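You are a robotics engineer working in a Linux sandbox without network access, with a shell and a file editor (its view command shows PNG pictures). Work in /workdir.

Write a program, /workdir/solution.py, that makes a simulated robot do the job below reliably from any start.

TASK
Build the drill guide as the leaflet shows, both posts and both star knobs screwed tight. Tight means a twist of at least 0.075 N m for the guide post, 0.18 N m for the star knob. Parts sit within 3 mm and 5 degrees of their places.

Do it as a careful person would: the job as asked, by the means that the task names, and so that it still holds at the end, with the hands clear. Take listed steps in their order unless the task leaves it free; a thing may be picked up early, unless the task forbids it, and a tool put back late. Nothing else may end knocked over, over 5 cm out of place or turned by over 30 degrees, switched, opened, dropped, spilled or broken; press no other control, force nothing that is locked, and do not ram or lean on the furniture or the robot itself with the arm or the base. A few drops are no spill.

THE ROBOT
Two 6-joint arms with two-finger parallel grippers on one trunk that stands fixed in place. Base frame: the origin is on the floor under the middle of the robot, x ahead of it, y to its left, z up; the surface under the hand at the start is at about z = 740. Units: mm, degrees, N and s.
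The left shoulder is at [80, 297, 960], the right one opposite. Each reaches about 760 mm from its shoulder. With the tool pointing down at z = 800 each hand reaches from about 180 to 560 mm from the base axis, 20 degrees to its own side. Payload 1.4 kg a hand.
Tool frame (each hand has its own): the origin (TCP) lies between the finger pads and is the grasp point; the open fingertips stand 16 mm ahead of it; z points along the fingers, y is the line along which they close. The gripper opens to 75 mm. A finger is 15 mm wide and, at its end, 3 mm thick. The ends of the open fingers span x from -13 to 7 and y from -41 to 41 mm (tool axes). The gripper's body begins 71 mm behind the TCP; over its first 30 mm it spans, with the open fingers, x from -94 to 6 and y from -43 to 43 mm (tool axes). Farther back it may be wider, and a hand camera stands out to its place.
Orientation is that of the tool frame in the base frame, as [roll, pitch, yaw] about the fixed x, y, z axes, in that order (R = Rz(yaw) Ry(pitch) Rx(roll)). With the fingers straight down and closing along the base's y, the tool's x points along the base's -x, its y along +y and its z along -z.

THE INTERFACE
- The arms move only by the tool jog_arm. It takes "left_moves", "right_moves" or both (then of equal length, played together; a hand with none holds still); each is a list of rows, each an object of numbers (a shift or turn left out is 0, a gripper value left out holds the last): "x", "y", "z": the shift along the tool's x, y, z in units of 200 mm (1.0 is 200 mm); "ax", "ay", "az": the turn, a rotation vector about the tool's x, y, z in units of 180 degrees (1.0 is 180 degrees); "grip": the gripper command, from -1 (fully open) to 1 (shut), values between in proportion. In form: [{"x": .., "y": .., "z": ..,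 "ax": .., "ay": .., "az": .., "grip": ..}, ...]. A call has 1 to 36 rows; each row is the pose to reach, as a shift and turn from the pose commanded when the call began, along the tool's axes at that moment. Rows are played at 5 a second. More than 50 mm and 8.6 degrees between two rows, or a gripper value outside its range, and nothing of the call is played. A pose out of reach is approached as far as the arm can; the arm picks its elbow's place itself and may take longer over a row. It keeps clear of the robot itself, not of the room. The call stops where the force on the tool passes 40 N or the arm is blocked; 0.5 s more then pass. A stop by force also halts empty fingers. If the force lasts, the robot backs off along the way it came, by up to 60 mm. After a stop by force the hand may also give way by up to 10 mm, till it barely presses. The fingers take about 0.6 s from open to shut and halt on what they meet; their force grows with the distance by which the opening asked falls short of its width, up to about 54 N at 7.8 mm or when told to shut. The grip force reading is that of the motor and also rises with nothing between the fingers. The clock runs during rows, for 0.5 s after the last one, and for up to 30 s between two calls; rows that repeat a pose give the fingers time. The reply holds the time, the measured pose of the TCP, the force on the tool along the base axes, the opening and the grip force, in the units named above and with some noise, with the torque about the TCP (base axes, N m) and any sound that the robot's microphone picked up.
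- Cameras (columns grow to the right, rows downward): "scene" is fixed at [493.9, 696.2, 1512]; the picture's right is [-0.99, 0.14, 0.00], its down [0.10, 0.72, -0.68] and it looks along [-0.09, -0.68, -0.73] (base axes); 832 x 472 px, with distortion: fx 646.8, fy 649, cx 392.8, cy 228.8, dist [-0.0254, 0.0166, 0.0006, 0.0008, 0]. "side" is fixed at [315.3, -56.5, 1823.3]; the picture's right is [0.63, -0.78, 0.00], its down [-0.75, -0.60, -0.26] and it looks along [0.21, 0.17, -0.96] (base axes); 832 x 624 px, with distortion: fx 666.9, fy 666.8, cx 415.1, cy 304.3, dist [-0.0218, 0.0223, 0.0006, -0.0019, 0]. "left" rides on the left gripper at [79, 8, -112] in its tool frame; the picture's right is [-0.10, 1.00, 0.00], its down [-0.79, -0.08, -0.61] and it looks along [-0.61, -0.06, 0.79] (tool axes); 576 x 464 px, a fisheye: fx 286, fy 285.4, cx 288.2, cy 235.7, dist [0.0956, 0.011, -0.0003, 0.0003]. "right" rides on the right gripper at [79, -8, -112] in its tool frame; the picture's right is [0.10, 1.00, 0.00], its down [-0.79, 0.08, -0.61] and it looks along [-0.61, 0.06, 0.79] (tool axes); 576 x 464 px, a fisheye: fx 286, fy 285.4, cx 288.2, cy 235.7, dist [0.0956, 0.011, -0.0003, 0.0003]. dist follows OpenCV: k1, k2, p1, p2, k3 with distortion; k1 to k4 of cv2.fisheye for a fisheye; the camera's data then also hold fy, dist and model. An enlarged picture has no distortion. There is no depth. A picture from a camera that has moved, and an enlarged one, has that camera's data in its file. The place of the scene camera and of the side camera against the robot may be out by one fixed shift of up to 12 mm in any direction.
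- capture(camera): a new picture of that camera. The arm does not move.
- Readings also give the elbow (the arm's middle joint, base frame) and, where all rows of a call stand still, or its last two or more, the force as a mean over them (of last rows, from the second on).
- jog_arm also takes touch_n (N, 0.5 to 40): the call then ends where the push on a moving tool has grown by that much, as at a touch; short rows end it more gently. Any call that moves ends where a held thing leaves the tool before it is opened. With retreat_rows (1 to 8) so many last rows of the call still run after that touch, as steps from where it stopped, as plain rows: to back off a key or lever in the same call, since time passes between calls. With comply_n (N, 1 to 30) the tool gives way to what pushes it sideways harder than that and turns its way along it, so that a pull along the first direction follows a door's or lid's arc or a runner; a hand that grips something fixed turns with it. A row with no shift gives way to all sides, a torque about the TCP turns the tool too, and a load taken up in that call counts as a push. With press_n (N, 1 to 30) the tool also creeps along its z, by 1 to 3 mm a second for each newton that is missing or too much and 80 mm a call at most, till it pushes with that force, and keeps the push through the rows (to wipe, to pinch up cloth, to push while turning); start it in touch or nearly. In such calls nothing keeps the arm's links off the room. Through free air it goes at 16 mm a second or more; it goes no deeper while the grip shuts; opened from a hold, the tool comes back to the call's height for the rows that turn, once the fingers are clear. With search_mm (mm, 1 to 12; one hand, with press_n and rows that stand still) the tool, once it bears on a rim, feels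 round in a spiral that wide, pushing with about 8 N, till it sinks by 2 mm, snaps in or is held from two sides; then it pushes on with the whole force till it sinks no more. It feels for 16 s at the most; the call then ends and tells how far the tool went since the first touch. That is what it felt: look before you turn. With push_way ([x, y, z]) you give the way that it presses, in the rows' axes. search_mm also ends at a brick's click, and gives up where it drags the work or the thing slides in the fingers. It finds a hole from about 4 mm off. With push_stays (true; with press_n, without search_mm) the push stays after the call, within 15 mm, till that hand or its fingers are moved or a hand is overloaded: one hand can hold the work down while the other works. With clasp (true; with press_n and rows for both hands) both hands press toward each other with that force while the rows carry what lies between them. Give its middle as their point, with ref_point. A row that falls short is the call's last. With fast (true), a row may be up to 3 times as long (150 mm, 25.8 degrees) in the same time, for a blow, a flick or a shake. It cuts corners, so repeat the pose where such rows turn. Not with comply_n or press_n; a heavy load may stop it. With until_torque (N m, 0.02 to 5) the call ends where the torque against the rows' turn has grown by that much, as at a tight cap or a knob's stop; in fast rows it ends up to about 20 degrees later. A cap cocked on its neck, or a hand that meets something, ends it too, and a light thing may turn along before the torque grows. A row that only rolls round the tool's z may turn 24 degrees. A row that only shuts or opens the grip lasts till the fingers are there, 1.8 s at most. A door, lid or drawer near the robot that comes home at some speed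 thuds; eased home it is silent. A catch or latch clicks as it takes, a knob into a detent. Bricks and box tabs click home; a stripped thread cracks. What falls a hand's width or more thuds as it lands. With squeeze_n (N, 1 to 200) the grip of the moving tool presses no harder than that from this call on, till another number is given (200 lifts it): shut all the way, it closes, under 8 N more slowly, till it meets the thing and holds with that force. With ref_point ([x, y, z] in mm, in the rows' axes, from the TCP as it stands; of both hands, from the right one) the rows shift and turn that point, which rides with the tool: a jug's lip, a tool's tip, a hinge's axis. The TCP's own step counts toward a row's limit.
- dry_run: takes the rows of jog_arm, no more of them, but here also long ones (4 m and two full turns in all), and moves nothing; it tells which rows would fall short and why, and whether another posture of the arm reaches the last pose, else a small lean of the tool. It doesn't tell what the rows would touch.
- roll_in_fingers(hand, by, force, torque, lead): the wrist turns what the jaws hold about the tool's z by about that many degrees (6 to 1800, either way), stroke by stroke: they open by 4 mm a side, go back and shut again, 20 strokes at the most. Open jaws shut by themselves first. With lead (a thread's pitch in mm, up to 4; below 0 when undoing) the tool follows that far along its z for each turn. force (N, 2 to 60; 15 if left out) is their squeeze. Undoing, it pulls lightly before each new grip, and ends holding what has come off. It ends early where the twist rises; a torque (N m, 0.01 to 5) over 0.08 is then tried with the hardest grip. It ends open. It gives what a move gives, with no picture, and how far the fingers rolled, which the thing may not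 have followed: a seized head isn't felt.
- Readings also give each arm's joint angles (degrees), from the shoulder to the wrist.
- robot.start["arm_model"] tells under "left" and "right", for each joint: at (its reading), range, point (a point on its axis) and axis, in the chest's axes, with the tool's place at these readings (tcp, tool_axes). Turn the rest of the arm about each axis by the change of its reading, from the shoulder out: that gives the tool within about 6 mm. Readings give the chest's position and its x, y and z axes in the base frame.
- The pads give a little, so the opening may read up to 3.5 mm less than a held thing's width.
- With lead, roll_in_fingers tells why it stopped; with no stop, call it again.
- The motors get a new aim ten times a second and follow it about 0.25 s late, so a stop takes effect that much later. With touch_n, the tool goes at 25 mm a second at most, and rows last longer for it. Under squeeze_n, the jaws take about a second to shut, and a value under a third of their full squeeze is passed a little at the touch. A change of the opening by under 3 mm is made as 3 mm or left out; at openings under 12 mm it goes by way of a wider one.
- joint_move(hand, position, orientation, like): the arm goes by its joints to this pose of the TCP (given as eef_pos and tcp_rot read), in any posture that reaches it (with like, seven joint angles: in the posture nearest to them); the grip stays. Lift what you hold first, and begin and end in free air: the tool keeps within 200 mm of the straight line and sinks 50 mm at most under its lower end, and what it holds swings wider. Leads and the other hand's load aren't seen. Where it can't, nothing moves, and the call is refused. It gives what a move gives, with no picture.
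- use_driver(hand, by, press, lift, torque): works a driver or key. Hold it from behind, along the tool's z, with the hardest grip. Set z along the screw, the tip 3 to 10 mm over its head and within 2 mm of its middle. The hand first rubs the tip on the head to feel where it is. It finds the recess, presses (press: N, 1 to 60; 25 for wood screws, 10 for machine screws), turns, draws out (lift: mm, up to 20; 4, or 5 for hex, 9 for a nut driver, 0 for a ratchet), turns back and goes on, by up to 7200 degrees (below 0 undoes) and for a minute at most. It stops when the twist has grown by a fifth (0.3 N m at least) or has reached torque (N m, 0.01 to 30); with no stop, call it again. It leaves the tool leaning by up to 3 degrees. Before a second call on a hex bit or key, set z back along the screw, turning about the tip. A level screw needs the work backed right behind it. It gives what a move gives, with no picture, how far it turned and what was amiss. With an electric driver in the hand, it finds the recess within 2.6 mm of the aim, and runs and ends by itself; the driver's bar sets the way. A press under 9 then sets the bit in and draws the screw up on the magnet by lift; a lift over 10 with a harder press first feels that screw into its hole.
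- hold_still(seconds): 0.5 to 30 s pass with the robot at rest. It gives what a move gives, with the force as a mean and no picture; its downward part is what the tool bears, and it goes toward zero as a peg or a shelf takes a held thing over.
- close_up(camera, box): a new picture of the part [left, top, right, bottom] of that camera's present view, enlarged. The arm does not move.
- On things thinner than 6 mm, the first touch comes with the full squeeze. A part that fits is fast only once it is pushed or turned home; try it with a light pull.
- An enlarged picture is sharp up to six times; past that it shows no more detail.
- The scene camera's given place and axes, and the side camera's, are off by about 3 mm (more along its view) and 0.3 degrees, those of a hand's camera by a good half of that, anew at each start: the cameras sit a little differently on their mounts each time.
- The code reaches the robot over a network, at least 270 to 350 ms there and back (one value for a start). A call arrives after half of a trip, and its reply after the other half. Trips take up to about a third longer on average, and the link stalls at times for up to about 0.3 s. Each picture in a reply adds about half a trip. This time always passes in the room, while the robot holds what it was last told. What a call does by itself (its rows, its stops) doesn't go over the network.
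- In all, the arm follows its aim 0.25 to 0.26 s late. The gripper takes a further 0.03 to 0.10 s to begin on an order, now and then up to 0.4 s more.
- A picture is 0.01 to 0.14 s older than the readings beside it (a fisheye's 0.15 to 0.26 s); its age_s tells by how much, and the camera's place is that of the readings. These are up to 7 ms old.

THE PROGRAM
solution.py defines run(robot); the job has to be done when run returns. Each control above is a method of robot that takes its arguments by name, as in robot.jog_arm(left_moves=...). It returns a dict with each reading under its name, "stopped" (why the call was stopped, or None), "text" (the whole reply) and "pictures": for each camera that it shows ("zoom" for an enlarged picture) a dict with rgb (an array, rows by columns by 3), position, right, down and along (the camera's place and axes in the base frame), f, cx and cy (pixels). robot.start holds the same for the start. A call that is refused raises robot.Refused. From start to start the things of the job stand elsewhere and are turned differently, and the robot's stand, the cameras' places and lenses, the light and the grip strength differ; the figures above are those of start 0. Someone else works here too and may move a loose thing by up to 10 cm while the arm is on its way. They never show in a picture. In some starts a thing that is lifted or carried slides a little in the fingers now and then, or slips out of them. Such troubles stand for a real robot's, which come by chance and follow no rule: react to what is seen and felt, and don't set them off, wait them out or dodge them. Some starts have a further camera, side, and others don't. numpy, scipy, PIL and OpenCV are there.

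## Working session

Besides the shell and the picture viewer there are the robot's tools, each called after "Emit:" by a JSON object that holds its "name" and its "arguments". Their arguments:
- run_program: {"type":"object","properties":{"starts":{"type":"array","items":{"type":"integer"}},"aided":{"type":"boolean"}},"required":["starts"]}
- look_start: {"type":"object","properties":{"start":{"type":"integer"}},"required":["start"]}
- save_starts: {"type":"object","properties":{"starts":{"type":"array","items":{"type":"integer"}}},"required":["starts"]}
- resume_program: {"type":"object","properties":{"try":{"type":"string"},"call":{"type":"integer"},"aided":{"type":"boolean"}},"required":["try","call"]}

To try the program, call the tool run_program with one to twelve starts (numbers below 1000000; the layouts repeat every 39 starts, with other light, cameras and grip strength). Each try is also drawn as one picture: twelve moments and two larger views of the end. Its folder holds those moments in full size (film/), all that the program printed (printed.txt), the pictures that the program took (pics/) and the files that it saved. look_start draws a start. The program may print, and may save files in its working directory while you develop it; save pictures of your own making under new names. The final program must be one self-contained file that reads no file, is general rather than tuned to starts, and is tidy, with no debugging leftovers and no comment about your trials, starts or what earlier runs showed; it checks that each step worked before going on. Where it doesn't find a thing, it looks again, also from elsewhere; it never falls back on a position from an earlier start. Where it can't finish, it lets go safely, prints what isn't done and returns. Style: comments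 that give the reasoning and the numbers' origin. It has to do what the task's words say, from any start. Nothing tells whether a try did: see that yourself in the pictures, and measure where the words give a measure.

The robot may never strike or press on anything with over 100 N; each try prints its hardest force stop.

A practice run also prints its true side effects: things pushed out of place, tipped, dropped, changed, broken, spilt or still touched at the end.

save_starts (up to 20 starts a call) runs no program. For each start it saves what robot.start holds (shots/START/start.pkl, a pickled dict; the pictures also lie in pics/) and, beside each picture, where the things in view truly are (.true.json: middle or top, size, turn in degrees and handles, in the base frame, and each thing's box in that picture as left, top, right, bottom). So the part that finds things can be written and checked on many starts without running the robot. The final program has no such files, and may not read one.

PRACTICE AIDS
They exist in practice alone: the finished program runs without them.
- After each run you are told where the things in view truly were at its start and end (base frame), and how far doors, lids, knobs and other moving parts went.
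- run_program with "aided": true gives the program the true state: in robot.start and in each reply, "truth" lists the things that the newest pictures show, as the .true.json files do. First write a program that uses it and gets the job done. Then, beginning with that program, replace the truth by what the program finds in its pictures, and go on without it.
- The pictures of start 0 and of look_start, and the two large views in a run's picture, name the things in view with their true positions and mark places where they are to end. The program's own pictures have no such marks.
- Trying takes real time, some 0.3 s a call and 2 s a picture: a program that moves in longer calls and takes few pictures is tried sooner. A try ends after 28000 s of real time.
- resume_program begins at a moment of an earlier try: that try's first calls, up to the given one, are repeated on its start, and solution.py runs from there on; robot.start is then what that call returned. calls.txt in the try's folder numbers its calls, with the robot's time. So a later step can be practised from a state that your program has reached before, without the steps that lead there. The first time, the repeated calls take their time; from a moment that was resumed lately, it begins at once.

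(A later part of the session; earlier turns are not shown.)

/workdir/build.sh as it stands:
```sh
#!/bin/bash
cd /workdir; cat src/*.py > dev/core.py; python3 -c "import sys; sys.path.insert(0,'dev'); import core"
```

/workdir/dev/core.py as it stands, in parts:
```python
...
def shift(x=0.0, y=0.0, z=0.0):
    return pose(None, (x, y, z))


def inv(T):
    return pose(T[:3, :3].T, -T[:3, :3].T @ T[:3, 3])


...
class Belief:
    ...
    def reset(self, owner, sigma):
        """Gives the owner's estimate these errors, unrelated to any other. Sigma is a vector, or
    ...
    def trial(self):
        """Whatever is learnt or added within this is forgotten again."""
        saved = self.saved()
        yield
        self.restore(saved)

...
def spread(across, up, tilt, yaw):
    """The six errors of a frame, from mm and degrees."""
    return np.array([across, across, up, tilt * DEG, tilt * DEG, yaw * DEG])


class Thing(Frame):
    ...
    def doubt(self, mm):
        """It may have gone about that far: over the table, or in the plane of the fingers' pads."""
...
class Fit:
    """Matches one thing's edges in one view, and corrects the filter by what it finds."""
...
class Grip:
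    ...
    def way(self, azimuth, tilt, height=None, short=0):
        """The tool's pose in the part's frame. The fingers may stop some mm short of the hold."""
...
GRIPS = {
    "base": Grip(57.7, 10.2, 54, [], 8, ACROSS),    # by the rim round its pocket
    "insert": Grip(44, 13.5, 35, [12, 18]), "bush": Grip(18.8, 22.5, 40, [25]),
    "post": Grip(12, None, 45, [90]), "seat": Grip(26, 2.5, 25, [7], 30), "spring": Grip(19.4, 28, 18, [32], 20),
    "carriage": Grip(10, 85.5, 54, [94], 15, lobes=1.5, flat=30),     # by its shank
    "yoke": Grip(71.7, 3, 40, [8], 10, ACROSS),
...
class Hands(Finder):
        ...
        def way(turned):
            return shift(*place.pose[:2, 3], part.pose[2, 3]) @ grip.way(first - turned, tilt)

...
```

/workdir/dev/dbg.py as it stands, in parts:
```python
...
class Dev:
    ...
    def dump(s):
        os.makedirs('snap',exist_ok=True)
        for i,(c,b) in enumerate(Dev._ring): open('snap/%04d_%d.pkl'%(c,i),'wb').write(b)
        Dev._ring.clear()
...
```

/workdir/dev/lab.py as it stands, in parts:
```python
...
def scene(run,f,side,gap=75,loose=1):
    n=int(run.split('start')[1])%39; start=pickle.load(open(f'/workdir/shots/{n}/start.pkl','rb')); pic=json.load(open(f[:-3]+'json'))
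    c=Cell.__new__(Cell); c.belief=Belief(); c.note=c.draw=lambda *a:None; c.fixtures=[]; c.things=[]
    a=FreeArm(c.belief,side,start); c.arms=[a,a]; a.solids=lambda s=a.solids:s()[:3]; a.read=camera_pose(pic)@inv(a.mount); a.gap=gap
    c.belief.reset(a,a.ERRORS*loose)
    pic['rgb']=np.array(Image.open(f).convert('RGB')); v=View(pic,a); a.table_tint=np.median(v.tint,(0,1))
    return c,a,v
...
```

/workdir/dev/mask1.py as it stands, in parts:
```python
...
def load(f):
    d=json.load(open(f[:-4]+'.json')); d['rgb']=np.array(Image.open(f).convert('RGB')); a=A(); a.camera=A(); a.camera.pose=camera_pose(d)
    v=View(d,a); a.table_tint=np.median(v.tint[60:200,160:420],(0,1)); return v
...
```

```bash
cd /workdir/dev; python3 -c "
import pickle
for o in pickle.load(open('flip.pkl','rb')): print(o[0],o[1],o[2],o[3][-70:])
"; cat errdata.py | head -40
```

```text
033_start32 0169 ('right', 260, -72, 85, 1) 792.16] foot 789.5 lean 88.3 true [467. 11. 792.] [782. 803.] 87 -41.0
033_start32 0191 ('right', 80, 54, 90, 3) .11] foot 788.3 lean 88.9 true [ 399. -439. 788.] [780. 796.] 89 -21.0
033_start41 0212 ('right', 270, 60, 90, 0) 7.28] foot 784.7 lean 82.0 true [249. -67. 792.] [775. 809.] 96 -107.0
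033_start43 0151 ('right', 90, -30, 90, 0) 00.3 ] foot 785.6 lean 80.6 true [435. -13. 800.] [777. 823.] 81 -65.0
033_start44 0181 ('left', 270, -36, 90, 4) 88.91] foot 788.0 lean 89.4 true [413. 275. 790.] [781. 799.] 89 -76.0
033_start44 0199 ('left', 90, -42, 90, 3) 90.96] foot 789.9 lean 89.3 true [391. 274. 791.] [783. 800.] 89 -72.0
033_start45 0152 ('right', 270, -48, 90, 4) 90.68] foot 789.5 lean 89.3 true [508. -52. 790.] [782. 798.] 89 155.0
033_start45 0172 ('right', 100, -60, 30, 4) 91.32] foot 792.2 lean 90.5 true [567. -56. 790.] [783. 798.] 90 165.0
033_start45 0193 ('right', 280, 54, 90, 3) .17] foot 788.3 lean 88.2 true [ 316. -446. 791.] [783. 799.] 89 152.0
033_start46 0187 ('right', 90, -90, 135, 0) .57] foot 795.5 lean 91.9 true [ 374. -206. 791.] [783. 800.] 90 -75.0
033_start46 0206 ('right', 270, 54, 90, 3) 1.8 ] foot 788.9 lean 88.2 true [ 280. -204. 791.] [782. 800.] 90 23.0
033_start46 0223 ('right', 270, 78, 30, 2) 2.28] foot 791.9 lean 89.7 true [ 278. -184. 793.] [784. 801.] 90 41.0
033_start46 0241 ('right', 270, 60, 90, 3) .31] foot 785.8 lean 89.1 true [ 263. -205. 789.] [782. 796.] 91 -66.0
033_start47 0203 ('right', 270, -36, 90, 5) 788.57] foot 787.8 lean 89.5 true [550. -9. 789.] [781. 797.] 89 172.0
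033_start47 0229 ('left', 90, 114, 30, 3)  793.24] foot 793.9 lean 90.4 true [552. -5. 792.] [784. 799.] 91 13.0
033_start47 0250 ('left', 90, 60, 90, 2) 91.19] foot 788.5 lean 88.3 true [357. 441. 790.] [782. 798.] 89 161.0
034_start32 0140 ('right', 90, -48, 30, 6) 787.51] foot 786.2 lean 89.2 true [474. 17. 788.] [780. 795.] 89 -37.0
034_start32 0161 ('right', 270, 54, 90, 3) .13] foot 787.1 lean 88.1 true [ 398. -437. 790.] [781. 798.] 90 -22.0
034_start32 0229 ('right', 90, -54, 30, 0) 797.93] foot 784.3 lean 81.3 true [417. 72. 798.] [779. 817.] 82 -54.0
034_start32 0249 ('right', 270, 54, 90, 3) .37] foot 784.5 lean 86.3 true [ 402. -435. 789.] [780. 799.] 88 -23.0
034_start41 0146 ('right', 90, -84, 30, 2) .13] foot 791.1 lean 90.0 true [ 397. -176. 792.] [784. 799.] 90 -60.0
034_start41 0165 ('right', 270, 60, 90, 3) .64] foot 786.5 lean 88.0 true [ 361. -482. 789.] [781. 796.] 90 149.0
034_start41 0297 ('left', 280, -90, 30, 0) 802.01] foot 800.9 lean 89.3 true [382. 24. 800.] [791. 809.] 90 -74.0
034_start41 0317 ('left', 100, 54, 90, 4) 89.22] foot 786.2 lean 88.1 true [294. 407. 788.] [780. 797.] 89 159.0
034_start43 0143 ('right', 90, -42, 90, 6) 87.42] foot 785.5 lean 88.8 true [454. -67. 789.] [780. 797.] 89 -54.0
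034_start43 0197 ('left', 90, 108, 30, 2) 90.97] foot 791.3 lean 90.2 true [557. 208. 790.] [782. 797.] 90 -27.0
034_start43 0214 ('left', 270, 60, 90, 3) 87.34] foot 786.1 lean 89.2 true [554. 195. 788.] [780. 796.] 90 -24.0
034_start46 0138 ('right', 90, -96, 135, 0) 99.98] foot 798.2 lean 88.9 true [348. -42. 801.] [793. 808.] 90 110.0
034_start46 0158 ('right', 270, 54, 90, 3) 27] foot 788.6 lean 88.3 true [ 281. -200. 790.] [782. 799.] 89 -159.0
034_start46 0213 ('left', 80, 120, 135, 3) 793.89] foot 798.1 lean 92.7 true [473. 26. 793.] [781. 805.] 87 -43.0
034_start50 0140 ('right', 90, -42, 90, 6) 89.3 ] foot 788.6 lean 89.5 true [491. -31. 789.] [780. 798.] 89 171.0
034_start50 0191 ('left', 90, -90, 30, 0) 789.27] foot 789.2 lean 89.9 true [378. 194. 789.] [780. 798.] 90 94.0
034_start50 0211 ('left', 270, 60, 90, 2) 0.36] foot 789.0 lean 89.1 true [404. 436. 789.] [780. 798.] 90 -157.0
034_start52 0117 ('right', 90, -72, 85, 3) 788.03] foot 788.2 lean 90.1 true [540. -68. 789.] [780. 797.] 90 -6.0
034_start52 0135 ('right', 270, 54, 90, 3) 2.72] foot 789.0 lean 87.6 true [ 280. -323. 791.] [782. 800.] 89 -6.0
034_start52 0190 ('left', 270, 78, 30, 0) 803.73] foot 794.6 lean 84.2 true [436. 32. 801.] [785. 817.] 85 -30.0
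034_start52 0207 ('left', 270, 60, 90, 2) 90.34] foot 789.6 lean 89.5 true [331. 400. 789.] [780. 799.] 89 112.0
034_start53 0156 ('right', 90, -30, 90, 0) 99.77] foot 789.6 lean 83.6 true [479. 206. 796.] [776. 815.] 83 -57.0
034_start53 0213 ('left', 110, -96, 30, 0) 799.55] foot 798.5 lean 89.4 true [379. 34. 798.] [789. 806.] 90 -93.0
034_start53 0238 ('left', 290, 60, 90, 3) 88.87] foot 787.6 lean 89.2 true [321. 400. 789.] [780. 799.] 89 154.0
034_start54 0153 ('left', 90, -90, 135, 0) 790.72] foot 791.5 lean 90.5 true [444. 276. 790.] [782. 798.] 90 92.0
034_start54 0176 ('left', 270, 54, 90, 3) 791.03] foot 789.3 lean 88.9 true [399. 434. 790.] [780. 799.] 89 22.0
034_start54 0230 ('right', 80, -48, 90, 4) 790.73] foot 785.0 lean 86.4 true [474. -1. 791.] [777. 805.] 86 126.0
034_start55 0155 ('right', 90, -36, 90, 5) .04] foot 790.7 lean 89.8 true [ 420. -160. 790.] [780. 800.] 89 -72.0
034_start55 0215 ('right', 270, 84, 135, 0) 801. ] foot 797.3 lean 87.7 true [350. 38. 800.] [792. 808.] 90 -101.0
034_start55 0236 ('right', 270, 60, 90, 3) 1.52] foot 787.8 lean 87.6 true [ 322. -480. 789.] [781. 797.] 89 11.0
038_start78 0140 ('right', 90, -42, 90, 4) 787.58] foot 768.6 lean 77.9 true [521. 21. 786.] [776. 797.] 89 -40.0
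038_start78 0163 ('right', 90, -42, 90, 3) 791.79] foot 789.3 lean 88.4 true [525. 19. 786.] [775. 796.] 89 -41.0
038_start78 0184 ('left', 280, 60, 90, 0) 791.8 ] foot 788.1 lean 87.6 true [537. 24. 789.] [781. 797.] 89 -43.0
038_start81 0252 ('left', 270, 60, 90, 2) 792.33] foot 784.6 lean 85.1 true [433. 127. 791.] [783. 799.] 90 -7.0
039_start87 0282 ('left', 270, 60, 90, 2) 89.09] foot 788.5 lean 89.6 true [578. 189. 788.] [780. 797.] 90 146.0
039_start90 0353 ('left', 280, 84, 135, 0) 25.53] foot 825.4 lean 89.9 true [589. 106. 824.] [815. 833.] 90 -40.0
039_start90 0376 ('left', 280, 60, 90, 2) 90.96] foot 789.1 lean 88.8 true [372. 354. 789.] [781. 797.] 89 149.0
041_start113 0264 ('left', 270, 138, 30, 4) 85.62] foot 787.5 lean 91.2 true [726. 137. 782.] [772. 793.] 92 -68.0
041_start113 0287 ('left', 270, 60, 90, 0) 790.88] foot 788.2 lean 88.3 true [279. 475. 788.] [778. 797.] 89 -6.0
041_start119 0374 ('left', 60, 144, 85, 0) 32] foot 829.7 lean 105.0 true [708. 240. 806.] [775. 837.] 105 -137.0
041_start119 0398 ('left', 60, 60, 90, 0) 96.34] foot 783.6 lean 81.9 true [287. 417. 790.] [783. 798.] 89 151.0
042_start120 0382 ('left', 280, 126, 30, 0) 3.02] foot 842.3 lean 108.9 true [658. 229. 814.] [777. 851.] 109 68.0
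042_start120 0402 ('left', 280, 60, 90, 1) 792.57] foot 789.2 lean 87.8 true [447. 435. 791.] [782. 799.] 90 20.0
042_start120 0460 ('right', 90, -60, 135, 2) 87.51] foot 785.5 lean 88.7 true [416. 209. 787.] [778. 796.] 89 131.0
042_start120 0484 ('right', 270, 54, 90, 1) .23] foot 786.7 lean 88.4 true [ 323. -483. 789.] [781. 797.] 89 142.0
042_start122 0180 ('left', 270, 90, 135, 0) 793.34] foot 792.0 lean 89.2 true [417. 236. 792.] [783. 801.] 90 21.0
042_start122 0201 ('left', 270, 54, 90, 3) 90.59] foot 786.8 lean 87.6 true [364. 400. 790.] [780. 800.] 89 -27.0
042_start122 0283 ('left', 90, -42, 90, 4) 790.04] foot 788.8 lean 89.2 true [523. 428. 790.] [781. 800.] 89 67.0
042_start123 0187 ('left', 100, -78, 30, 0) 3.34] foot 794.0 lean 71.1 true [583. 308. 814.] [779. 850.] 108 154.0
042_start123 0206 ('left', 280, 60, 90, 2) 788.6 ] foot 791.4 lean 91.8 true [410. 414. 788.] [780. 796.] 91 19.0
"""Measures the hand's true pose in recorded pictures, against the things' true start places."""
from dbg import *
import json,glob,types
from PIL import Image
class FreeArm(Arm):
    ERRORS=np.r_[np.zeros(12),6,6,6,3*DEG,3*DEG,3*DEG]
    FOOT,ANGLES=slice(12,15),np.r_[0:1]
    def effects(s,q): return np.c_[np.zeros((6,12)),np.eye(6)]
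def one(run):
    n=run.split('start')[1]; start=pickle.load(open(f'../shots/{n}/start.pkl','rb'))
    truth=json.load(open(f'../shots/{n}/pics/000_scene.true.json'))['things']
    out=[]; last={}
    for f in sorted(glob.glob(f'../runs/{run}/pics/*_left.png')+glob.glob(f'../runs/{run}/pics/*_right.png')):
        pic=json.load(open(f[:-3]+'json')); side=f.split('_')[-1][:-4]
        c=Cell.__new__(Cell); c.belief=Belief(); c.note=c.draw=lambda *a:None; c.fixtures=[]
        a=FreeArm(c.belief,side,start); c.arms=[a,a]; a.solids=lambda s=a.solids:s()[:3]
        a.read=camera_pose(pic)@inv(a.mount); q=a.solve(a.read)
        if q is None or any(o[0]==side and norm(o[1]-q)<0.05 for o in out): continue
        a.q=q; c.belief.reset(a.camera,np.zeros(6)); a.gap=60
        if side in last: a.errors[15:]=last[side][3:]; c.belief.reset(a,a.ERRORS*np.r_[np.ones(15),.6,.6,.6])
        pic['rgb']=np.array(Image.open(f).convert('RGB')); v=View(pic,a)
        a.table_tint=last.setdefault(side+'t',np.median(v.tint[60:200,160:420],(0,1)))
        c.things=[Thing(c.belief,KIND[t['name']],None,shift(*t['centre'][:2],t['foot_top_z'][0])@spun(t['yaw']),spread(.35,.1,.02,.35)) for t in truth if KIND.get(t['name']) in('base','carriage','yoke','insert','seat','knob','rack')]
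        order=sorted(c.things,key=lambda t:('base','yoke','carriage','insert','rack','seat','knob').index(t.kind))
        found=c.fit(v,order,0.58)
        if len(found)>=4:
            sd=np.sqrt(np.diag(c.belief.cov)[12:18]); e=a.errors[12:]
            if sd[:3].max()<1.5: out.append((side,q,a.read,e,sd,len(found),f)); last[side]=e
    return out
if __name__=='__main__':
    for run in sys.argv[1:]:
        o=one(run); pickle.dump(o,open(f'/tmp/err_{run}.pkl','wb')); print(run,len(o),flush=True)
```

```bash
cd /workdir; sed -n 240,340p src/c_motion.py; grep -n "def \|^class " src/b_vision.py
```

```text
            chain = self.route(arm, ends + [q for q in vias if q is not None], max(gap or 0, arm.gap), margin)
            if chain:
                break
            vias += [arm.posture(arm.pose_at(q + self.random.normal(0, size * DEG, 6)))
                     for q in ends for size in (4, 8, 16, 25) * 4]
        else:
            raise Blocked("no free way for the %s hand" % arm.side)
        aims, start = [], arm.q
        for q, length in chain:
            aims += [arm.forward(between)[0] for between in np.linspace(start, q, int(length / 45) + 2)[1:]]
            start = q
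        self.note("travel", arm.side, len(chain), len(aims), goal[:3, 3], margin)  # DBG
        stopped = self.jog(arm, aims, gap)
        if stopped:
            raise Failed("the %s hand was stopped on its way: %s" % (arm.side, stopped))

    # Looking ---------------------------------------------------------------------------------

    def blockers(self, arm, thing):
        """What may hide the thing from this arm's camera."""
        return (arm.solids()[:3] + self.other(arm).solids() + self.fixtures
                + [(other.shape, other.pose) for other in self.things if other is not thing])

    def picture(self, arm, points=None, border=12.0):
        """A view from the hand's camera; enlarged round the points, if they fill only a part of it."""
        # A picture is a little older than the readings, and the arm may still be settling.
        self.belief.loosen(arm, np.r_[np.zeros(len(arm.ERRORS) - 6), spread(0.15, 0.15, 0.03, 0.03)])
        box = None
        if points is not None:
            points = apply(inv(arm.camera.pose), points)
            pixels = arm.lens.project(points)
            size = np.array([arm.lens.width, arm.lens.height])
            low, high = pixels.min(0).clip(0, size), pixels.max(0).clip(0, size)
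            # Enlargements are sharp up to six times, which is a box of 96 pixels.
            side = int(max(96, (high - low).max() + 2 * border * arm.lens.f[0] / norm(points).min()))
            if side < 380:
                corner = np.clip((low + high - side) / 2, 0, size - side).astype(int)
                box = np.r_[corner, corner + side].tolist()
        if box:
            picture = self.call("close_up", camera=arm.side, box=box)["pictures"]["zoom"]
        else:
            picture = self.call("capture", camera=arm.side)["pictures"][arm.side]
        return View(picture, arm)

    def fit(self, view, things, least=0.4, doubts=()):
        """Corrects the places of the things by a view; returns those that were found in it. What is
        not where it was believed is sought again as if it had gone as far as each of the doubts."""
        found = []
        for thing in things:
            # A hand sees what it holds from so near that a right match gets 0.55 and more; but so does
            # a post that has slid lengthwise. The other hand sees it too poorly to move it far.
            own = thing.parent is view.arm
            best, after = max(least, 0.5 * own), None
            for doubt in (0,) if thing.parent is self.other(view.arm) else (0, *doubts):
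                with self.belief.trial():
                    if doubt:
                        thing.doubt(doubt)
                    fit = Fit(view, thing, functools.partial(self.blockers, view.arm, thing)).run()
                    share = fit.count and fit.colour_share()  # DBG
                    good = (fit.support > max(best, least + 0.1 * bool(doubt)) and fit.surprise < 7
                            and fit.count > 14 and fit.colour_share() > 0.25)
                    fit.count and self.note("  fit", view.arm.side, thing.kind, "sup %.2f n %d sur %.1f col %.2f" % (fit.support, fit.count, fit.surprise, share), ("DOUBT%d" % doubt if doubt else "") + str(good).replace("True", "ok" if doubt else "True"))  # DBG
                    if good:
                        fit.keep()
                        thing.support, thing.proof = fit.support, max(thing.proof, fit.support)
                        thing.eye = view.arm.camera.pose[:3, 3]
                        best, after = fit.support + 0.07, self.belief.saved()
                if own and best < 0.75:
                    continue
                # If something else of the same piece has been found, the piece has not moved.
                if after or fit.count < 40 or any(t.root is thing.root for t in found):
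                    break
            if after:
                self.belief.restore(after)
                found.append(thing)
            else:
                thing.support, thing.proof = fit.support, thing.proof * np.exp(-fit.count / 120)
            thing.missed = not after and fit.count > 100
        self.draw(view, things, found)  # DBG
        return found

    def look(self, arm, things, around=None, border=12.0, doubts=()):
        """Looks at the things, or at these points of them, and returns those that were found."""
        if around is None:
            around = np.vstack([apply(thing.pose, thing.shape.skin) for thing in things])
        return self.fit(self.picture(arm, around, border), things, doubts=doubts)

    def calibrate(self, arm):
        """Finds the camera's true place on the hand from the outline of the open fingers."""
        fingers = [Thing(self.belief, kind, arm, shift(y=side * arm.gap / 2), spread(0.25, 0.25, 0.2, 0.2))
                   for kind, side in (("finger+", 1), ("finger-", -1))]
        view = self.picture(arm, np.vstack([apply(f.pose, [(0, 0, 16), (0, 10, -15), (0, -10, -15)])
                                            for f in fingers]), 5)
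        for finger in fingers:
            before = self.belief.saved()
            fit = Fit(view, finger, list).run()
            if fit.support > 0.4:
                fit.keep()
            else:
                self.belief.restore(before)
            self.note("  finger", fit.support, fit.surprise, difference(arm.mount, arm.camera.local) * [1, 1, 1, 57, 57, 57])  # DBG
7:class Lens:
10:    def __init__(self, picture):
17:    def stretch(self, angle):
20:    def project(self, points):
29:    def rays(self, pixels):
38:    def within(self, pixels, border=4):
42:def camera_pose(picture):
47:def chest_pose(readings):
51:class View(Lens):
59:    def __init__(self, picture, arm):
70:    def reduced(self, factor, hues_only):
78:    def on_level(self, pixels, z):
84:    def pixels_of(self, points):
87:    def painted(self, colour):
103:    def edge_map(self, way):
114:    def match(self, pixels, normals, reach):
125:    def nearest_edges(self, pixels, normals, reach):
152:class Belief:
155:    def __init__(self):
159:    def reset(self, owner, sigma):
169:    def saved(self):
172:    def restore(self, saved):
178:    def trial(self):
184:    def forget(self, owner):
192:    def loosen(self, owner, sigma):
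197:    def observe(self, H, miss, sigma):
203:    def correct(self, change):
209:class Frame:
212:    def __init__(self, belief, parent, local, sigma):
216:    def put(self, parent, local, sigma):
220:    def correct(self, change):
224:    def pose(self):
227:    def hand_over(self, parent):
237:    def sway(self):
247:def spread(across, up, tilt, yaw):
252:class Thing(Frame):
253:    def __init__(self, belief, kind, parent, local, sigma):
263:    def shape(self):
267:    def middle(self):
271:    def bottom(self):
275:    def lies(self):
279:    def end_for_end(self):
284:    def root(self):
288:    def loosen(self, sigma):
292:    def doubt(self, mm):
305:class Kinematics:
311:    def __init__(self, model, chest):
312:        def column(name):
324:    def forward(self, q):
335:    def jacobian(T, axes, points):
338:    def bend(self, q):
343:    def swing_for(self, goal):
348:    def solve(self, goal):
351:        def turned(axis, angle, point):
374:class Limb(Kinematics):
391:    def __init__(self, belief, side, start):
409:    def take(self, reply):
430:    def jolt(self, swung):
437:    def effects(self, q):
449:    def effects_at(self, read):
453:    def correct(self, change):
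457:    def pose(self):
460:    def sway(self):
466:def hidden(points, eye, solids, grow=0.6):
480:class Fit:
483:    def __init__(self, view, thing, blockers):
495:    def outline(self, offset=np.eye(4), spacing=3.0):
517:    def sway(self):
521:    def solve(self, J, offsets, weights, robust):
540:    def open_turns(self):
553:    def place(self, limit, axes, turns):
581:    def run(self):
605:    def colour_share(self, colours=tuple(View.TINTS)):
621:    def keep(self):
```

```bash
cd /workdir; sed -n 290,470p src/b_vision.py
```

```text
        self.belief.loosen(self, adjoint(inv(self.pose) @ shift(*self.middle)) * sigma)

    def doubt(self, mm):
        """It may have gone about that far: over the table, or in the plane of the fingers' pads."""
        root = self.root
        if root.parent is None:
            root.loosen(spread(mm, 0, 0, 0.6 * mm * (root.shape.period > 0 or lean(root.pose) > 10)))
            if root.kind == "rack" and self.kind == "post":     # it stands loosely in its hole
                self.belief.loosen(self, spread(0, 0, 1, 0))
        else:
            sigma = np.r_[mm, 0.15, mm, np.array([0.3, 1.7 * mm, 0.6]) * DEG]
            self.belief.loosen(root, adjoint(inv(root.local) @ shift(*TIP)) * sigma)
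            self.belief.loosen(root, spread(0, 0, 0, mm * bool(root.shape.period)))


class Kinematics:
    """The arm's six joints, from the model that the robot gives."""

    JOINTS = [0, 1, 3, 4, 5, 6]     # the third of the seven readings belongs to no joint
    LEAST_BEND = 15 * DEG           # with a straighter elbow the arm can't be steered

    def __init__(self, model, chest):
        def column(name):
            return np.array(model[name], float)[self.JOINTS]

        self.axes = unit(column("axis")) @ chest[:3, :3].T
        self.points = apply(chest, column("point"))
        self.rest, self.limits = column("at") * DEG, column("range") * DEG
        u, _, v = np.linalg.svd(np.array(model["tool_axes"]).T)
        self.tool = chest @ pose(u @ v, model["tcp"])
        self.shoulder = self.points[0]
        # The last two axes meet in a point that lies in the plane of the arm.
        self.wrist = self.points[5] + self.axes[5] * ((self.points[4] - self.points[5]) @ self.axes[5])

    def forward(self, q):
        """The tool's pose, and each joint's axis and a point on it."""
        R, p = np.eye(3), np.zeros(3)
        axes, points = np.empty((6, 3)), np.empty((6, 3))
        for i in range(6):
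            axes[i], points[i] = R @ self.axes[i], R @ self.points[i] + p
            R = R @ rot(self.axes[i] * (q[i] - self.rest[i]))
            p = points[i] - R @ self.points[i]
        return pose(R, p) @ self.tool, axes, points

    @staticmethod
    def jacobian(T, axes, points):
        return np.r_[np.cross(axes, T[:3, 3] - points).T, axes.T]

    def bend(self, q):
        """How far the elbow is from straight."""
        upper, fore = self.points[2] - self.points[1], self.points[3] - self.points[2]
        return q[2] - self.rest[2] + angle_about(self.axes[1], upper, fore)

    def swing_for(self, goal):
        """The first joint's turn from its rest for a pose of the tool."""
        wrist = apply(goal @ inv(self.tool), self.wrist)
        return angle_about(self.axes[0], self.wrist - self.shoulder, wrist - self.shoulder)

    def solve(self, goal):
        """The joint angles for a pose of the tool, elbow up; None if it is too far. The limits are
        not looked at."""
        def turned(axis, angle, point):
            return shift(*point) @ pose(rot(axis * angle)) @ shift(*-point)

        axes, points, wrist = self.axes, self.points, self.wrist
        motion, swing = goal @ inv(self.tool), self.swing_for(goal)
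        motion = turned(axes[0], -swing, points[0]) @ motion
        last = motion[:3, :3] @ axes[5]
        pitch = angle_about(axes[1], axes[5], last)
        hand = rot(axes[1] * pitch)
        yaw = angle_about(hand @ axes[4], hand @ axes[5], last)
        roll = angle_about(last, rot(hand @ axes[4] * yaw) @ hand @ axes[1], motion[:3, :3] @ axes[1])
        upper, fore = points[2] - points[1], points[3] - points[2]
        span = apply(motion, wrist) + hand @ (points[3] - wrist) - points[1]
        bend = (span @ span - upper @ upper - fore @ fore) / (2 * norm(upper) * norm(fore))
        if abs(bend) > np.cos(self.LEAST_BEND):
            return None
        elbow = np.arccos(bend) - angle_about(axes[1], upper, fore)
        lift = angle_about(axes[1], upper + rot(axes[1] * elbow) @ fore, span)
        q = self.rest + [swing, lift, elbow, pitch - lift - elbow, yaw, roll]
        middle = self.limits.mean(1)
        return middle + (q - middle + np.pi) % (2 * np.pi) - np.pi


class Limb(Kinematics):
    """Where an arm's tool truly is. The readings come from the motors, and the tool lies some
    degrees from them. The difference is made up of these errors, which the filter learns."""

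    ERRORS = np.r_[
        np.array([0.4, 0.5, 0.5, 3.0, 2.0, 2.3]) * DEG,     # the joints' zeros
        np.full(6, 0.2) * DEG,                              # what changes from posture to posture
        np.full(6, 0.4) * DEG,                              # per radian of each joint
        np.full(4, 0.15) * DEG,                             # sag per 100 mm of the load's lever
        3, 3, 3, 0.8 * DEG, 0.8 * DEG, 0.8 * DEG,           # the arm's foot
        1, 1, 2, 0.4 * DEG, 0.4 * DEG, 0.4 * DEG]           # the tool on its flange
    LOCAL, FOOT, ANGLES = slice(6, 12), slice(22, 25), np.r_[0:6, 12:22, 25:28]
    # No weight holds the first joint to one side of its gear, so the arm stays behind by this much
    # whichever way the motor turns. Pictures show it as 2.7 mm from side to side, 500 mm out.
    BACKLASH = 0.155 * DEG
    kind = "arm"

    def __init__(self, belief, side, start):
        super().__init__(start["arm_model"][side], chest_pose(start))
        self.belief, self.side = belief, side
        self.errors = np.zeros(len(self.ERRORS))
        # The arm is trued at its home: there, whatever its angles, the fingertips are where they are read.
        home = self.effects(self.solve(tool_pose((380, self.shoulder[1], 850), 0, 0)))[:3]
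        sigma = np.diag(self.ERRORS)
        sigma[self.FOOT, self.ANGLES] = -np.linalg.solve(home[:, self.FOOT], (home * self.ERRORS)[:, self.ANGLES])
        belief.reset(self, sigma)
        self.q = self.swing = None
        self.behind = 0.0       # where the arm stands in the backlash
        self.take(start)
        self.lens = Lens(start["pictures"][side])
        self.mount = inv(self.read) @ camera_pose(start["pictures"][side])
        # The given place of the camera is off by about 1.5 mm, more along its view, and 0.2 degrees.
        self.camera = Frame(belief, self, self.mount, spread(1.2, 2.8, 0.2, 0.2))
        self.table_tint = None

    def take(self, reply):
        """Takes in the readings of a reply."""
        turn = Rotation.from_euler("xyz", reply[self.side + "_tcp_rot"], degrees=True)
        self.read = pose(turn.as_matrix(), reply[self.side + "_eef_pos"])
        self.gap = reply[self.side + "_finger_gap"]
        self.force = np.array(reply.get(self.side + "_mean force", reply[self.side + "_wrist_force"]))
        q = np.array(reply[self.side + "_joint angles"])[self.JOINTS] * DEG
        swing = self.swing_for(self.read)
        if self.q is not None:
            self.behind = np.clip(self.behind + self.swing - swing, -self.BACKLASH, self.BACKLASH)
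            # What was learnt about this posture alone fades over some 60 degrees of a joint.
            keep = np.ones(len(self.errors))
            keep[self.LOCAL] = np.exp(-np.abs(q - self.q) / (60 * DEG))
            rows = self.belief.rows[self]
            self.errors *= keep
            self.belief.cov[rows] *= keep[:, None]
            self.belief.cov[:, rows] *= keep
            self.belief.loosen(self, self.ERRORS * np.sqrt(1 - keep ** 2))
        self.q, self.swing = q, swing
        self.effect = self.effects_at(self.read)

    def jolt(self, swung):
        """A move that swung the first joint that far may have left the joints elsewhere in their play."""
        sigma = np.zeros(len(self.ERRORS))
        sigma[self.LOCAL] = 0.025 * DEG
        sigma[self.LOCAL.start] = np.clip(0.3 * abs(swung), 0.045 * DEG, 0.1 * DEG)
        self.belief.loosen(self, sigma)

    def effects(self, q):
        """How each error moves the tool in this posture, in the tool's axes."""
        T, axes, points = self.forward(q)
        back = np.kron(np.eye(2), T[:3, :3].T)
        joints = back @ self.jacobian(T, axes, points)
        masses = np.array([points[2], points[3], (points[3] + T[:3, 3]) / 2])
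        beyond = np.array([masses.mean(0), masses[1:].mean(0), masses[2], masses[2]])
        levers = -np.cross(axes[1:5], UP) * (beyond - points[1:5]) / 100
        usual = np.array([30, 30, 85, 50, 90, 0]) * DEG
        return np.c_[joints, joints, joints * (q - usual), joints[:, 1:5] * levers.sum(1),
                     adjoint(inv(T) @ shift(*self.shoulder)), np.eye(6)]

    def effects_at(self, read):
        q = self.solve(read)
        return self.effects(self.q if q is None else q)

    def correct(self, change):
        self.errors = self.errors + change

    @property
    def pose(self):
        return self.read @ step(self.effect @ self.errors + self.effect[:, 0] * self.behind)

    def sway(self):
        J = np.zeros((6, len(self.belief.cov)))
        J[:, self.belief.rows[self]] = self.effect
        return J


def hidden(points, eye, solids, grow=0.6):
    """Which of the points the solids, a list of (shape, pose), hide from the eye."""
    result = np.zeros(len(points), bool)
    if len(points):
        middle = points.mean(0)
```

```bash
cd /workdir; ./build.sh; cat > dev/flip2.py <<'EOF'
from lab import *
cases=pickle.load(open('flip.pkl','rb'))
part_i=int(sys.argv[1]); res=[]
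for run,ov,hold,txt,f in cases[part_i::2]:
    side,az,tilt,waist,short=hold
    c,a,v=scene(run,f,side,gap=11.3,loose=0.3)
    c.belief.reset(a.camera,spread(0.8,1.5,0.2,0.2))
    local=inv(GRIPS['post'].way(az,tilt,waist,short))
    p=Thing(c.belief,'post',a,local,spread(0.8,0.5,0.7,0)); c.things=[p]; p.doubt(1.5)
    rows=[]
    for flip in (0,1):
        for slide in range(-32,33,8):
            with c.belief.trial():
                p.local=local@shift(z=-slide)
                if flip: p.local=inv(a.pose)@p.end_for_end
                p.doubt(2*bool(slide or flip))
                fit=Fit(v,p,functools.partial(c.blockers,a,p)).run()
                rows.append((flip,slide,fit.support,fit.count,fit.surprise))
    res.append((run,ov,hold,rows))
    r=np.array(rows); b0=max(rows[:9],key=lambda x:x[2]); b1=max(rows[9:],key=lambda x:x[2])
    print(run,ov,hold,'at0 %.2f/%d'%(rows[4][2],rows[4][3]),'best same %+d %.2f/%d'%b0[1:4],'flip %+d %.2f/%d'%b1[1:4],'<<<' if b1[2]>b0[2] else '',flush=True)
pickle.dump(res,open(f'/tmp/flip{part_i}.pkl','wb'))
EOF
cd dev; (python3 flip2.py 0 > /tmp/f0.txt 2>&1 & python3 flip2.py 1 > /tmp/f1.txt 2>&1; wait); sort /tmp/f0.txt /tmp/f1.txt
```

```text
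033_start32 0169 ('right', 260, -72, 85, 1) at0 0.60/199 best same -8 0.60/200 flip +24 0.46/169 
033_start32 0191 ('right', 80, 54, 90, 3) at0 0.79/136 best same +8 0.80/138 flip +24 0.63/154 
033_start41 0212 ('right', 270, 60, 90, 0) at0 0.54/160 best same -8 0.54/149 flip +16 0.56/182 <<<
033_start43 0151 ('right', 90, -30, 90, 0) at0 0.70/528 best same -8 0.76/552 flip +16 0.75/458 
033_start44 0181 ('left', 270, -36, 90, 4) at0 0.53/428 best same -8 0.60/463 flip +32 0.56/292 
033_start44 0199 ('left', 90, -42, 90, 3) at0 0.69/325 best same +8 0.70/318 flip +16 0.65/244 
033_start45 0152 ('right', 270, -48, 90, 4) at0 0.65/260 best same -8 0.71/270 flip +8 0.63/213 
033_start45 0172 ('right', 100, -60, 30, 4) at0 0.62/196 best same -8 0.68/224 flip -16 0.64/253 
033_start45 0193 ('right', 280, 54, 90, 3) at0 0.76/161 best same +0 0.76/161 flip +24 0.62/179 
033_start46 0187 ('right', 90, -90, 135, 0) at0 0.55/235 best same +32 0.66/148 flip +24 0.69/157 <<<
033_start46 0206 ('right', 270, 54, 90, 3) at0 0.75/161 best same +0 0.75/161 flip -8 0.60/160 
033_start46 0223 ('right', 270, 78, 30, 2) at0 0.30/121 best same -8 0.57/141 flip +8 0.63/198 <<<
033_start46 0241 ('right', 270, 60, 90, 3) at0 0.68/165 best same +8 0.68/169 flip +16 0.78/189 <<<
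033_start47 0203 ('right', 270, -36, 90, 5) at0 0.52/430 best same +16 0.64/371 flip +16 0.51/332 
033_start47 0229 ('left', 90, 114, 30, 3) at0 0.74/265 best same +0 0.74/265 flip +8 0.56/304 
033_start47 0250 ('left', 90, 60, 90, 2) at0 0.78/149 best same +8 0.82/144 flip +0 0.69/141 
034_start32 0140 ('right', 90, -48, 30, 6) at0 0.62/229 best same -24 0.67/295 flip -24 0.63/293 
034_start32 0161 ('right', 270, 54, 90, 3) at0 0.79/129 best same +8 0.79/133 flip +24 0.63/149 
034_start32 0229 ('right', 90, -54, 30, 0) at0 0.63/222 best same -32 0.66/293 flip -24 0.60/287 
034_start32 0249 ('right', 270, 54, 90, 3) at0 0.79/130 best same +8 0.80/132 flip +16 0.61/149 
034_start41 0146 ('right', 90, -84, 30, 2) at0 0.68/235 best same +0 0.68/235 flip +24 0.60/257 
034_start41 0165 ('right', 270, 60, 90, 3) at0 0.71/163 best same +8 0.73/166 flip +16 0.58/184 
034_start41 0297 ('left', 280, -90, 30, 0) at0 0.73/218 best same -8 0.78/219 flip +0 0.66/247 
034_start41 0317 ('left', 100, 54, 90, 4) at0 0.71/138 best same +8 0.72/138 flip -8 0.55/127 
034_start43 0143 ('right', 90, -42, 90, 6) at0 0.65/352 best same +8 0.69/334 flip +16 0.66/269 
034_start43 0197 ('left', 90, 108, 30, 2) at0 0.53/265 best same -24 0.67/267 flip +24 0.74/304 <<<
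034_start43 0214 ('left', 270, 60, 90, 3) at0 0.66/152 best same +8 0.66/156 flip +8 0.61/169 
034_start46 0138 ('right', 90, -96, 135, 0) at0 0.59/204 best same +24 0.62/130 flip +32 0.65/120 <<<
034_start46 0158 ('right', 270, 54, 90, 3) at0 0.76/161 best same +8 0.77/165 flip +24 0.61/185 
034_start46 0213 ('left', 80, 120, 135, 3) at0 0.65/215 best same +32 0.66/250 flip +16 0.70/218 <<<
034_start50 0140 ('right', 90, -42, 90, 6) at0 0.64/350 best same +8 0.75/328 flip +16 0.63/268 
034_start50 0191 ('left', 90, -90, 30, 0) at0 0.58/221 best same -16 0.60/224 flip +16 0.54/242 
034_start50 0211 ('left', 270, 60, 90, 2) at0 0.70/143 best same +0 0.70/143 flip +16 0.55/166 
034_start52 0117 ('right', 90, -72, 85, 3) at0 0.59/211 best same -8 0.59/209 flip +24 0.50/168 
034_start52 0135 ('right', 270, 54, 90, 3) at0 0.82/143 best same +0 0.82/143 flip +24 0.66/166 
034_start52 0190 ('left', 270, 78, 30, 0) at0 0.59/153 best same -32 0.66/92 flip +0 0.53/133 
034_start52 0207 ('left', 270, 60, 90, 2) at0 0.73/165 best same +8 0.74/167 flip +16 0.59/189 
034_start53 0156 ('right', 90, -30, 90, 0) at0 0.37/421 best same +8 0.57/391 flip +8 0.55/462 
034_start53 0213 ('left', 110, -96, 30, 0) at0 0.81/211 best same +0 0.81/211 flip +24 0.68/249 
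034_start53 0238 ('left', 290, 60, 90, 3) at0 0.64/141 best same +0 0.64/141 flip -16 0.45/139 
034_start54 0153 ('left', 90, -90, 135, 0) at0 0.34/189 best same +24 0.43/161 flip +32 0.42/101 
034_start54 0176 ('left', 270, 54, 90, 3) at0 0.85/149 best same +8 0.86/150 flip +24 0.71/176 
034_start54 0230 ('right', 80, -48, 90, 4) at0 0.53/298 best same +0 0.53/298 flip +16 0.52/234 
034_start55 0155 ('right', 90, -36, 90, 5) at0 0.43/385 best same +24 0.51/291 flip +32 0.69/253 <<<
034_start55 0215 ('right', 270, 84, 135, 0) at0 0.62/225 best same +0 0.62/225 flip +24 0.64/203 <<<
034_start55 0236 ('right', 270, 60, 90, 3) at0 0.81/142 best same +8 0.81/142 flip +24 0.63/164 
038_start78 0140 ('right', 90, -42, 90, 4) at0 0.56/347 best same +8 0.67/322 flip +24 0.63/244 
038_start78 0163 ('right', 90, -42, 90, 3) at0 0.30/350 best same +24 0.50/294 flip -32 0.50/518 <<<
038_start78 0184 ('left', 280, 60, 90, 0) at0 0.58/139 best same +24 0.68/199 flip +32 0.52/186 
038_start81 0252 ('left', 270, 60, 90, 2) at0 0.64/139 best same -8 0.85/125 flip +8 0.65/148 
039_start87 0282 ('left', 270, 60, 90, 2) at0 0.70/145 best same +8 0.70/146 flip +16 0.60/167 
039_start90 0353 ('left', 280, 84, 135, 0) at0 0.70/224 best same -8 0.75/222 flip +24 0.70/198 
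039_start90 0376 ('left', 280, 60, 90, 2) at0 0.56/139 best same +0 0.56/139 flip -16 0.51/142 
041_start113 0264 ('left', 270, 138, 30, 4) at0 0.43/306 best same -32 0.59/317 flip -32 0.65/315 <<<
041_start113 0287 ('left', 270, 60, 90, 0) at0 0.72/136 best same +8 0.72/139 flip +0 0.70/129 
041_start119 0374 ('left', 60, 144, 85, 0) at0 0.31/364 best same -24 0.60/286 flip +32 0.33/500 
041_start119 0398 ('left', 60, 60, 90, 0) at0 0.39/149 best same -16 0.69/123 flip +16 0.50/166 
042_start120 0382 ('left', 280, 126, 30, 0) at0 0.67/296 best same -8 0.67/287 flip +8 0.55/369 
042_start120 0402 ('left', 280, 60, 90, 1) at0 0.70/136 best same +8 0.71/139 flip +16 0.54/156 
042_start120 0460 ('right', 90, -60, 135, 2) at0 0.72/287 best same +0 0.72/287 flip +32 0.67/189 
042_start120 0484 ('right', 270, 54, 90, 1) at0 0.81/136 best same +16 0.82/140 flip +24 0.66/154 
042_start122 0180 ('left', 270, 90, 135, 0) at0 0.55/231 best same -8 0.61/221 flip +8 0.54/206 
042_start122 0201 ('left', 270, 54, 90, 3) at0 0.70/130 best same +8 0.71/132 flip -8 0.62/126 
042_start122 0283 ('left', 90, -42, 90, 4) at0 0.76/339 best same +0 0.76/339 flip +16 0.69/251 
042_start123 0187 ('left', 100, -78, 30, 0) at0 0.81/218 best same +0 0.81/218 flip +32 0.86/234 <<<
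042_start123 0206 ('left', 280, 60, 90, 2) at0 0.69/140 best same -8 0.70/139 flip +24 0.84/186 <<<
```

```bash
cd /workdir; for x in "033_start46 241" "034_start55 155" "034_start43 197" "033_start41 212" "034_start46 213"; do set -- $x; echo "== $x"; awk -v a=$2 '$1+0>=a && $1+0<=a+75' runs/$1/log.txt | grep -E "STUCK|released|FAILED|SLID|plan |relay|screwed|=====" | cut -c1-150 | head -8; done
```

```text
== 033_start46 241
243   393   SLID 0
255   409   STUCK 10.35
265   422   STUCK 10.18
275   434   STUCK 10.13
286   448   STUCK 9.85
297   461   STUCK 9.65
307   474   STUCK 9.53
== 034_start55 155
157   237   SLID 8
175   266 released [1.5] [0.08 5.78 0.28] [363, -59] z757 t0 y146
175   266 ===== post
175   266 plan post left -2.87 (100, 28, None, 0)
191   299 released [0] [0.  4.8 0. ] [351, 39] z749 t90 y-101
191   299 FAILED the post is not in its place
199   314 relay post right -11.48 (270, 84, 135, 0) to [ 303.8  -390.96  746.  ] 90
225   383 plan post right -18.8 (270, 60, 90, 3)
== 034_start43 197
198   312 FAILED the post slipped out of the fingers
204   321 plan post left -22.07 (270, 60, 90, 3)
232   366 released [1.41] [0.24 4.84 0.12] [365, 81] z757 t0 y118
== 033_start41 212
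214   357   SLID 32
237   388   STUCK 17.5
238   390 FAILED the post would not go in
249   417 ===== post
249   417 plan post left -33.17 (100, -54, 90, 0)
249   417 relay post left -5.44 (90, -102, 85, 0) to [248.27 315.24 746.  ] 90
255   432 FAILED the post is no longer where it was
261   444 plan post left -25.47 (100, -42, 90, 4)
== 034_start46 213
221   385 FAILED the post is no longer where it was
227   399 FAILED the post can't be brought to its place from where it seems to be
232   414 FAILED the post can't be brought to its place from where it seems to be
237   430 FAILED the post can't be brought to its place from where it seems to be
```

```bash
cd /workdir; awk '$1+0>=396 && $1+0<=420' runs/041_start119/log.txt | grep -v " fit " | cut -c1-190 | head -30; sed -n 175,240p src/c_motion.py
```

```text
396   643    TEXT stops so far: 1, the hardest at 45 N
396   643 closed 11.0 42.5 [-0.18 -0.3   0.28]
397   645    TEXT stops so far: 1, the hardest at 45 N
398   645 lifted 11.0 [ 0.35  0.6  -3.02] [-17.78  -0.86  -0.31   0.2   -7.44  -0.77]
398   645    post believed [284.9  416.87 796.34] foot 783.6 lean 81.9 true [287. 417. 790.] [783. 798.] 89 151.0
398   645 travel left 2 17 [352.73 -73.58 870.12] 18
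399   653    TEXT stops so far: 1, the hardest at 45 N
401   653 travel right 1 10 [ 243.42 -264.7   918.45] 18
402   660    TEXT stops so far: 1, the hardest at 45 N
402   660 viewpoint 0.2 [-18.98 -30.85 145.83  52.86  41.5  -74.7 ]
404   662    TEXT stops so far: 1, the hardest at 45 N
405   664    TEXT stops so far: 1, the hardest at 45 N
406   665    TEXT stops so far: 1, the hardest at 45 N
407   666    TEXT stops so far: 1, the hardest at 45 N
408   667    TEXT stops so far: 1, the hardest at 45 N
410   667   seen [-2.42 -0.36 21.48] [-0.54  0.39  0.25] F [ 2.4 -2.  -2.1] gap 11.2
411   670    TEXT stops so far: 1, the hardest at 45 N
411   670     step 6 0.72 7.62
412   671    TEXT stops so far: 1, the hardest at 45 N
412   671     step 3.8 0.75 3.15
412   671   hover [ 0.15 -0.73 17.15] [-0.03  0.11 -0.04] F [0.2 0.4 1. ] gap 11.2
413   674    TEXT stops so far: 1, the hardest at 45 N
413   674   lower 20.04 [  1.5   -3.8  -15.1   -0.93  -0.62  -0.12] [-0.85  0.86  2.8 ]
413   674   down [3.14 3.79 1.99] [ 0.87 -0.54 -0.06] F [-0.85  0.86  2.8 ] gap 11.2
415   674   checked [2.71 3.77 3.6 ] [ 0.44 -0.29  0.11] F [-0.85  0.86  2.8 ] gap 11.2
415   674   STUCK 3.6
416   677    TEXT stops so far: 1, the hardest at 45 N
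416   677 FAILED the post would not go in
416   677 travel left 1 2 [350.11 -75.55 869.74] 18
417   679    TEXT stops so far: 1, the hardest at 45 N
        may touch these and the table. One thing may be left out altogether."""
        solids = arm.solids(q, gap)
        front, body = solids[:2], solids[2:]
        if arm.held:
            front.append((arm.held.shape, body[0][1] @ arm.held.local))
        # The other arm is given 20 mm more, since the robot's own guard stops short of it.
        least = clearance(front + body, [] if alone else self.other(arm).solids(), enough + 20) - 20
        least = clearance(front + body, self.fixtures, least)
        for shape, T in body if close else front + body:
            least = min(least, (shape.skin @ T[2, :3]).min() + T[2, 3] - TABLE)
        things = [thing for thing in self.things if thing not in (arm.held, without)]
        least = clearance(body, [(thing.shape, thing.pose) for thing in things], least)
        return clearance(front, [(thing.shape, thing.pose) for thing in things if thing not in close], least)

    def route(self, arm, nodes, gap, margin):
        """The shortest chain of the postures from the first to the second that keeps the margin from
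        everything, each with the length of its leg; None if there is none."""
        rooms = np.array([self.room(arm, q, gap) for q in nodes])
        nodes = np.array([q for i, q in enumerate(nodes) if i < 2 or rooms[i] > min(margin, *rooms[:2])])
        places = np.array([arm.forward(q)[0][:3, 3] for q in nodes])
        # A turn of the wrist sweeps the camera, some 150 mm from the fingers.
        lengths = norm(places[:, None] - places) + 150 * norm(nodes[:, None, 3:] - nodes[:, 3:]) + 1

        @functools.cache
        def is_free(i, j):
            done = 0.0
            while done < lengths[i, j]:
                q = nodes[i] + (nodes[j] - nodes[i]) * done / lengths[i, j]
                # Near both ends there may be no more room than the ends themselves have.
                need = min(margin, *(rooms[:2] - 2 + 0.1 * norm(places[:2] - arm.forward(q)[0][:3, 3])))
                spare = self.room(arm, q, gap, margin + 35) - need
                if spare < 0:
                    return False
                done += spare + 6
            return True

        costs = lengths + 40
        for _ in range(250):
            before = dijkstra(costs, indices=0, return_predecessors=True)[1]
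            if before[1] < 0:
                break
            chain = [1]
            while chain[0]:
                chain.insert(0, before[chain[0]])
            legs = list(zip(chain, chain[1:]))
            blocked = next((leg for leg in legs if not is_free(*leg)), None)
            if blocked is None:
                return [(nodes[j], lengths[i, j]) for i, j in legs]
            costs[blocked] = costs[blocked[::-1]] = 0
        return None

    def travel(self, arm, goal, gap=None, persist=True):
        """Goes to the true pose goal by a way that keeps clear of everything. It tries points over
        and behind both ends first and, if it is to persist, random postures near them after that."""
        end = arm.posture(goal, 2)
        if end is None or self.room(arm, end, gap) < 0:
            raise Blocked("the %s hand can't get there" % arm.side)
        ends, vias = [arm.q, end], []
        for T, rise, back in itertools.product((arm.pose, goal), (0, 40, 90, 150, 220), (0, 60, 150)):
            home = unit((arm.shoulder - T[:3, 3]) * [1, 1, 0])
            vias.append(arm.posture(shift(*(rise * UP + back * home)) @ T) if rise or back else None)
        for azimuth, far in itertools.product(np.array([-50, -20, 10, 40]) * np.sign(arm.shoulder[1]), (300, 450)):
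            point = apply(spun(azimuth), [far, 0, 0]) + [*arm.shoulder[:2], 1060]
            vias.append(arm.posture(tool_pose(point, azimuth, 25)))
        for margin in (18, 14, 10, 7) if persist else (18,):
            chain = self.route(arm, ends + [q for q in vias if q is not None], max(gap or 0, arm.gap), margin)
```

```bash
cd /workdir; grep -v " fit " runs/041_start119/log.txt | grep -v "TEXT stops so far" | awk '$1+0>=366 && $1+0<=398' | cut -c1-170 | head -30; grep -m1 -n "stops so far: 1" runs/041_start119/log.txt;  grep -v " fit " runs/041_start119/log.txt | grep -v "TEXT stops so far" | awk '$1+0>=416' | grep -E "STUCK|FAILED|SLID|released|screwed|checked" | cut -c1-150 | head -20
```

```text
371   600    post believed [698.07 241.56 762.94] foot 784.2 lean 103.6 true [713. 240. 765.] [736. 794.] 104 -142.0
371   600 at grasp [ 1.33  0.37 -0.73  0.23 -0.27  0.42] [-0.5  0.1 -0.6] err [-3.18 -0.83 -2.95]
372   603 closed 10.8 51.8 [-0.72 -0.53  0.13]
374   605 lifted 10.8 [ 0.28 -0.46 -3.39] [ 0.86 -0.27 -1.31 -0.15  1.02 -0.27]
374   605    post believed [693.5  240.87 806.32] foot 829.7 lean 105.0 true [708. 240. 806.] [775. 837.] 105 -137.0
374   605 travel left 3 19 [275.27 387.06 786.35] 18
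379   618    STOP jog_arm stopped in row 13 (left hand): the force on the tool passed its limit at 45 N (the readings are from after the
379   618   lower 40.83 [  2.4    1.1  -31.3    0.37  -0.17  -0.28] [-0.59 -0.46  2.66]
382   621    post believed [274.14 396.61 748.54] foot 748.8 lean 90.2 true [286. 415. 746.] [740. 752.] 90 159.0
382   621 plan post left -18.8 (60, 60, 90, 0)
382   621 travel left 2 13 [285.17 425.23 802.13] 18
384   628   peak [128. 525. 740.] 30 0.45634046
384   628   peak [128. 453. 740.] 30 0.31576923
384   628   peak [128. 597. 740.] 30 0.28161097
395   641    post believed [279.13 401.4  748.55] foot 748.4 lean 89.9 true [286. 415. 746.] [740. 752.] 90 159.0
395   641 at grasp [-0.19  0.5  -0.27 -0.11 -0.08  0.11] [ 0.9  1.3 -0.6] err [-4.4   6.02 -4.32]
396   643 closed 11.0 42.5 [-0.18 -0.3   0.28]
398   645 lifted 11.0 [ 0.35  0.6  -3.02] [-17.78  -0.86  -0.31   0.2   -7.44  -0.77]
398   645    post believed [284.9  416.87 796.34] foot 783.6 lean 81.9 true [287. 417. 790.] [783. 798.] 89 151.0
398   645 travel left 2 17 [352.73 -73.58 870.12] 18
1645:379   618    TEXT stops so far: 1, the hardest at 45 N
416   677 FAILED the post would not go in
430   693   checked [3.16 4.54 3.56] [ 0.26 -0.34  0.09] F [-1.48  1.36  3.51] gap 11.2
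430   693   STUCK 3.56
431   696 FAILED the post would not go in
452   720   checked [-10.65  23.16  -0.83] [ 2.38 -0.96 20.73] F [-0.9   0.93  2.06] gap 11.2
452   720   STUCK -0.83
453   724 FAILED the post would not go in
467   741   checked [ 4.66  7.97 11.64] [ 0.8  -0.51  0.6 ] F [-1.8   2.09  4.45] gap 11.2
467   741   STUCK 11.64
468   744 FAILED the post would not go in
482   763   checked [4.72 6.14 6.14] [-0.08 -0.89  0.84] F [-0.33  0.44  2.27] gap 11.2
482   763   STUCK 6.14
483   766 FAILED the post would not go in
```

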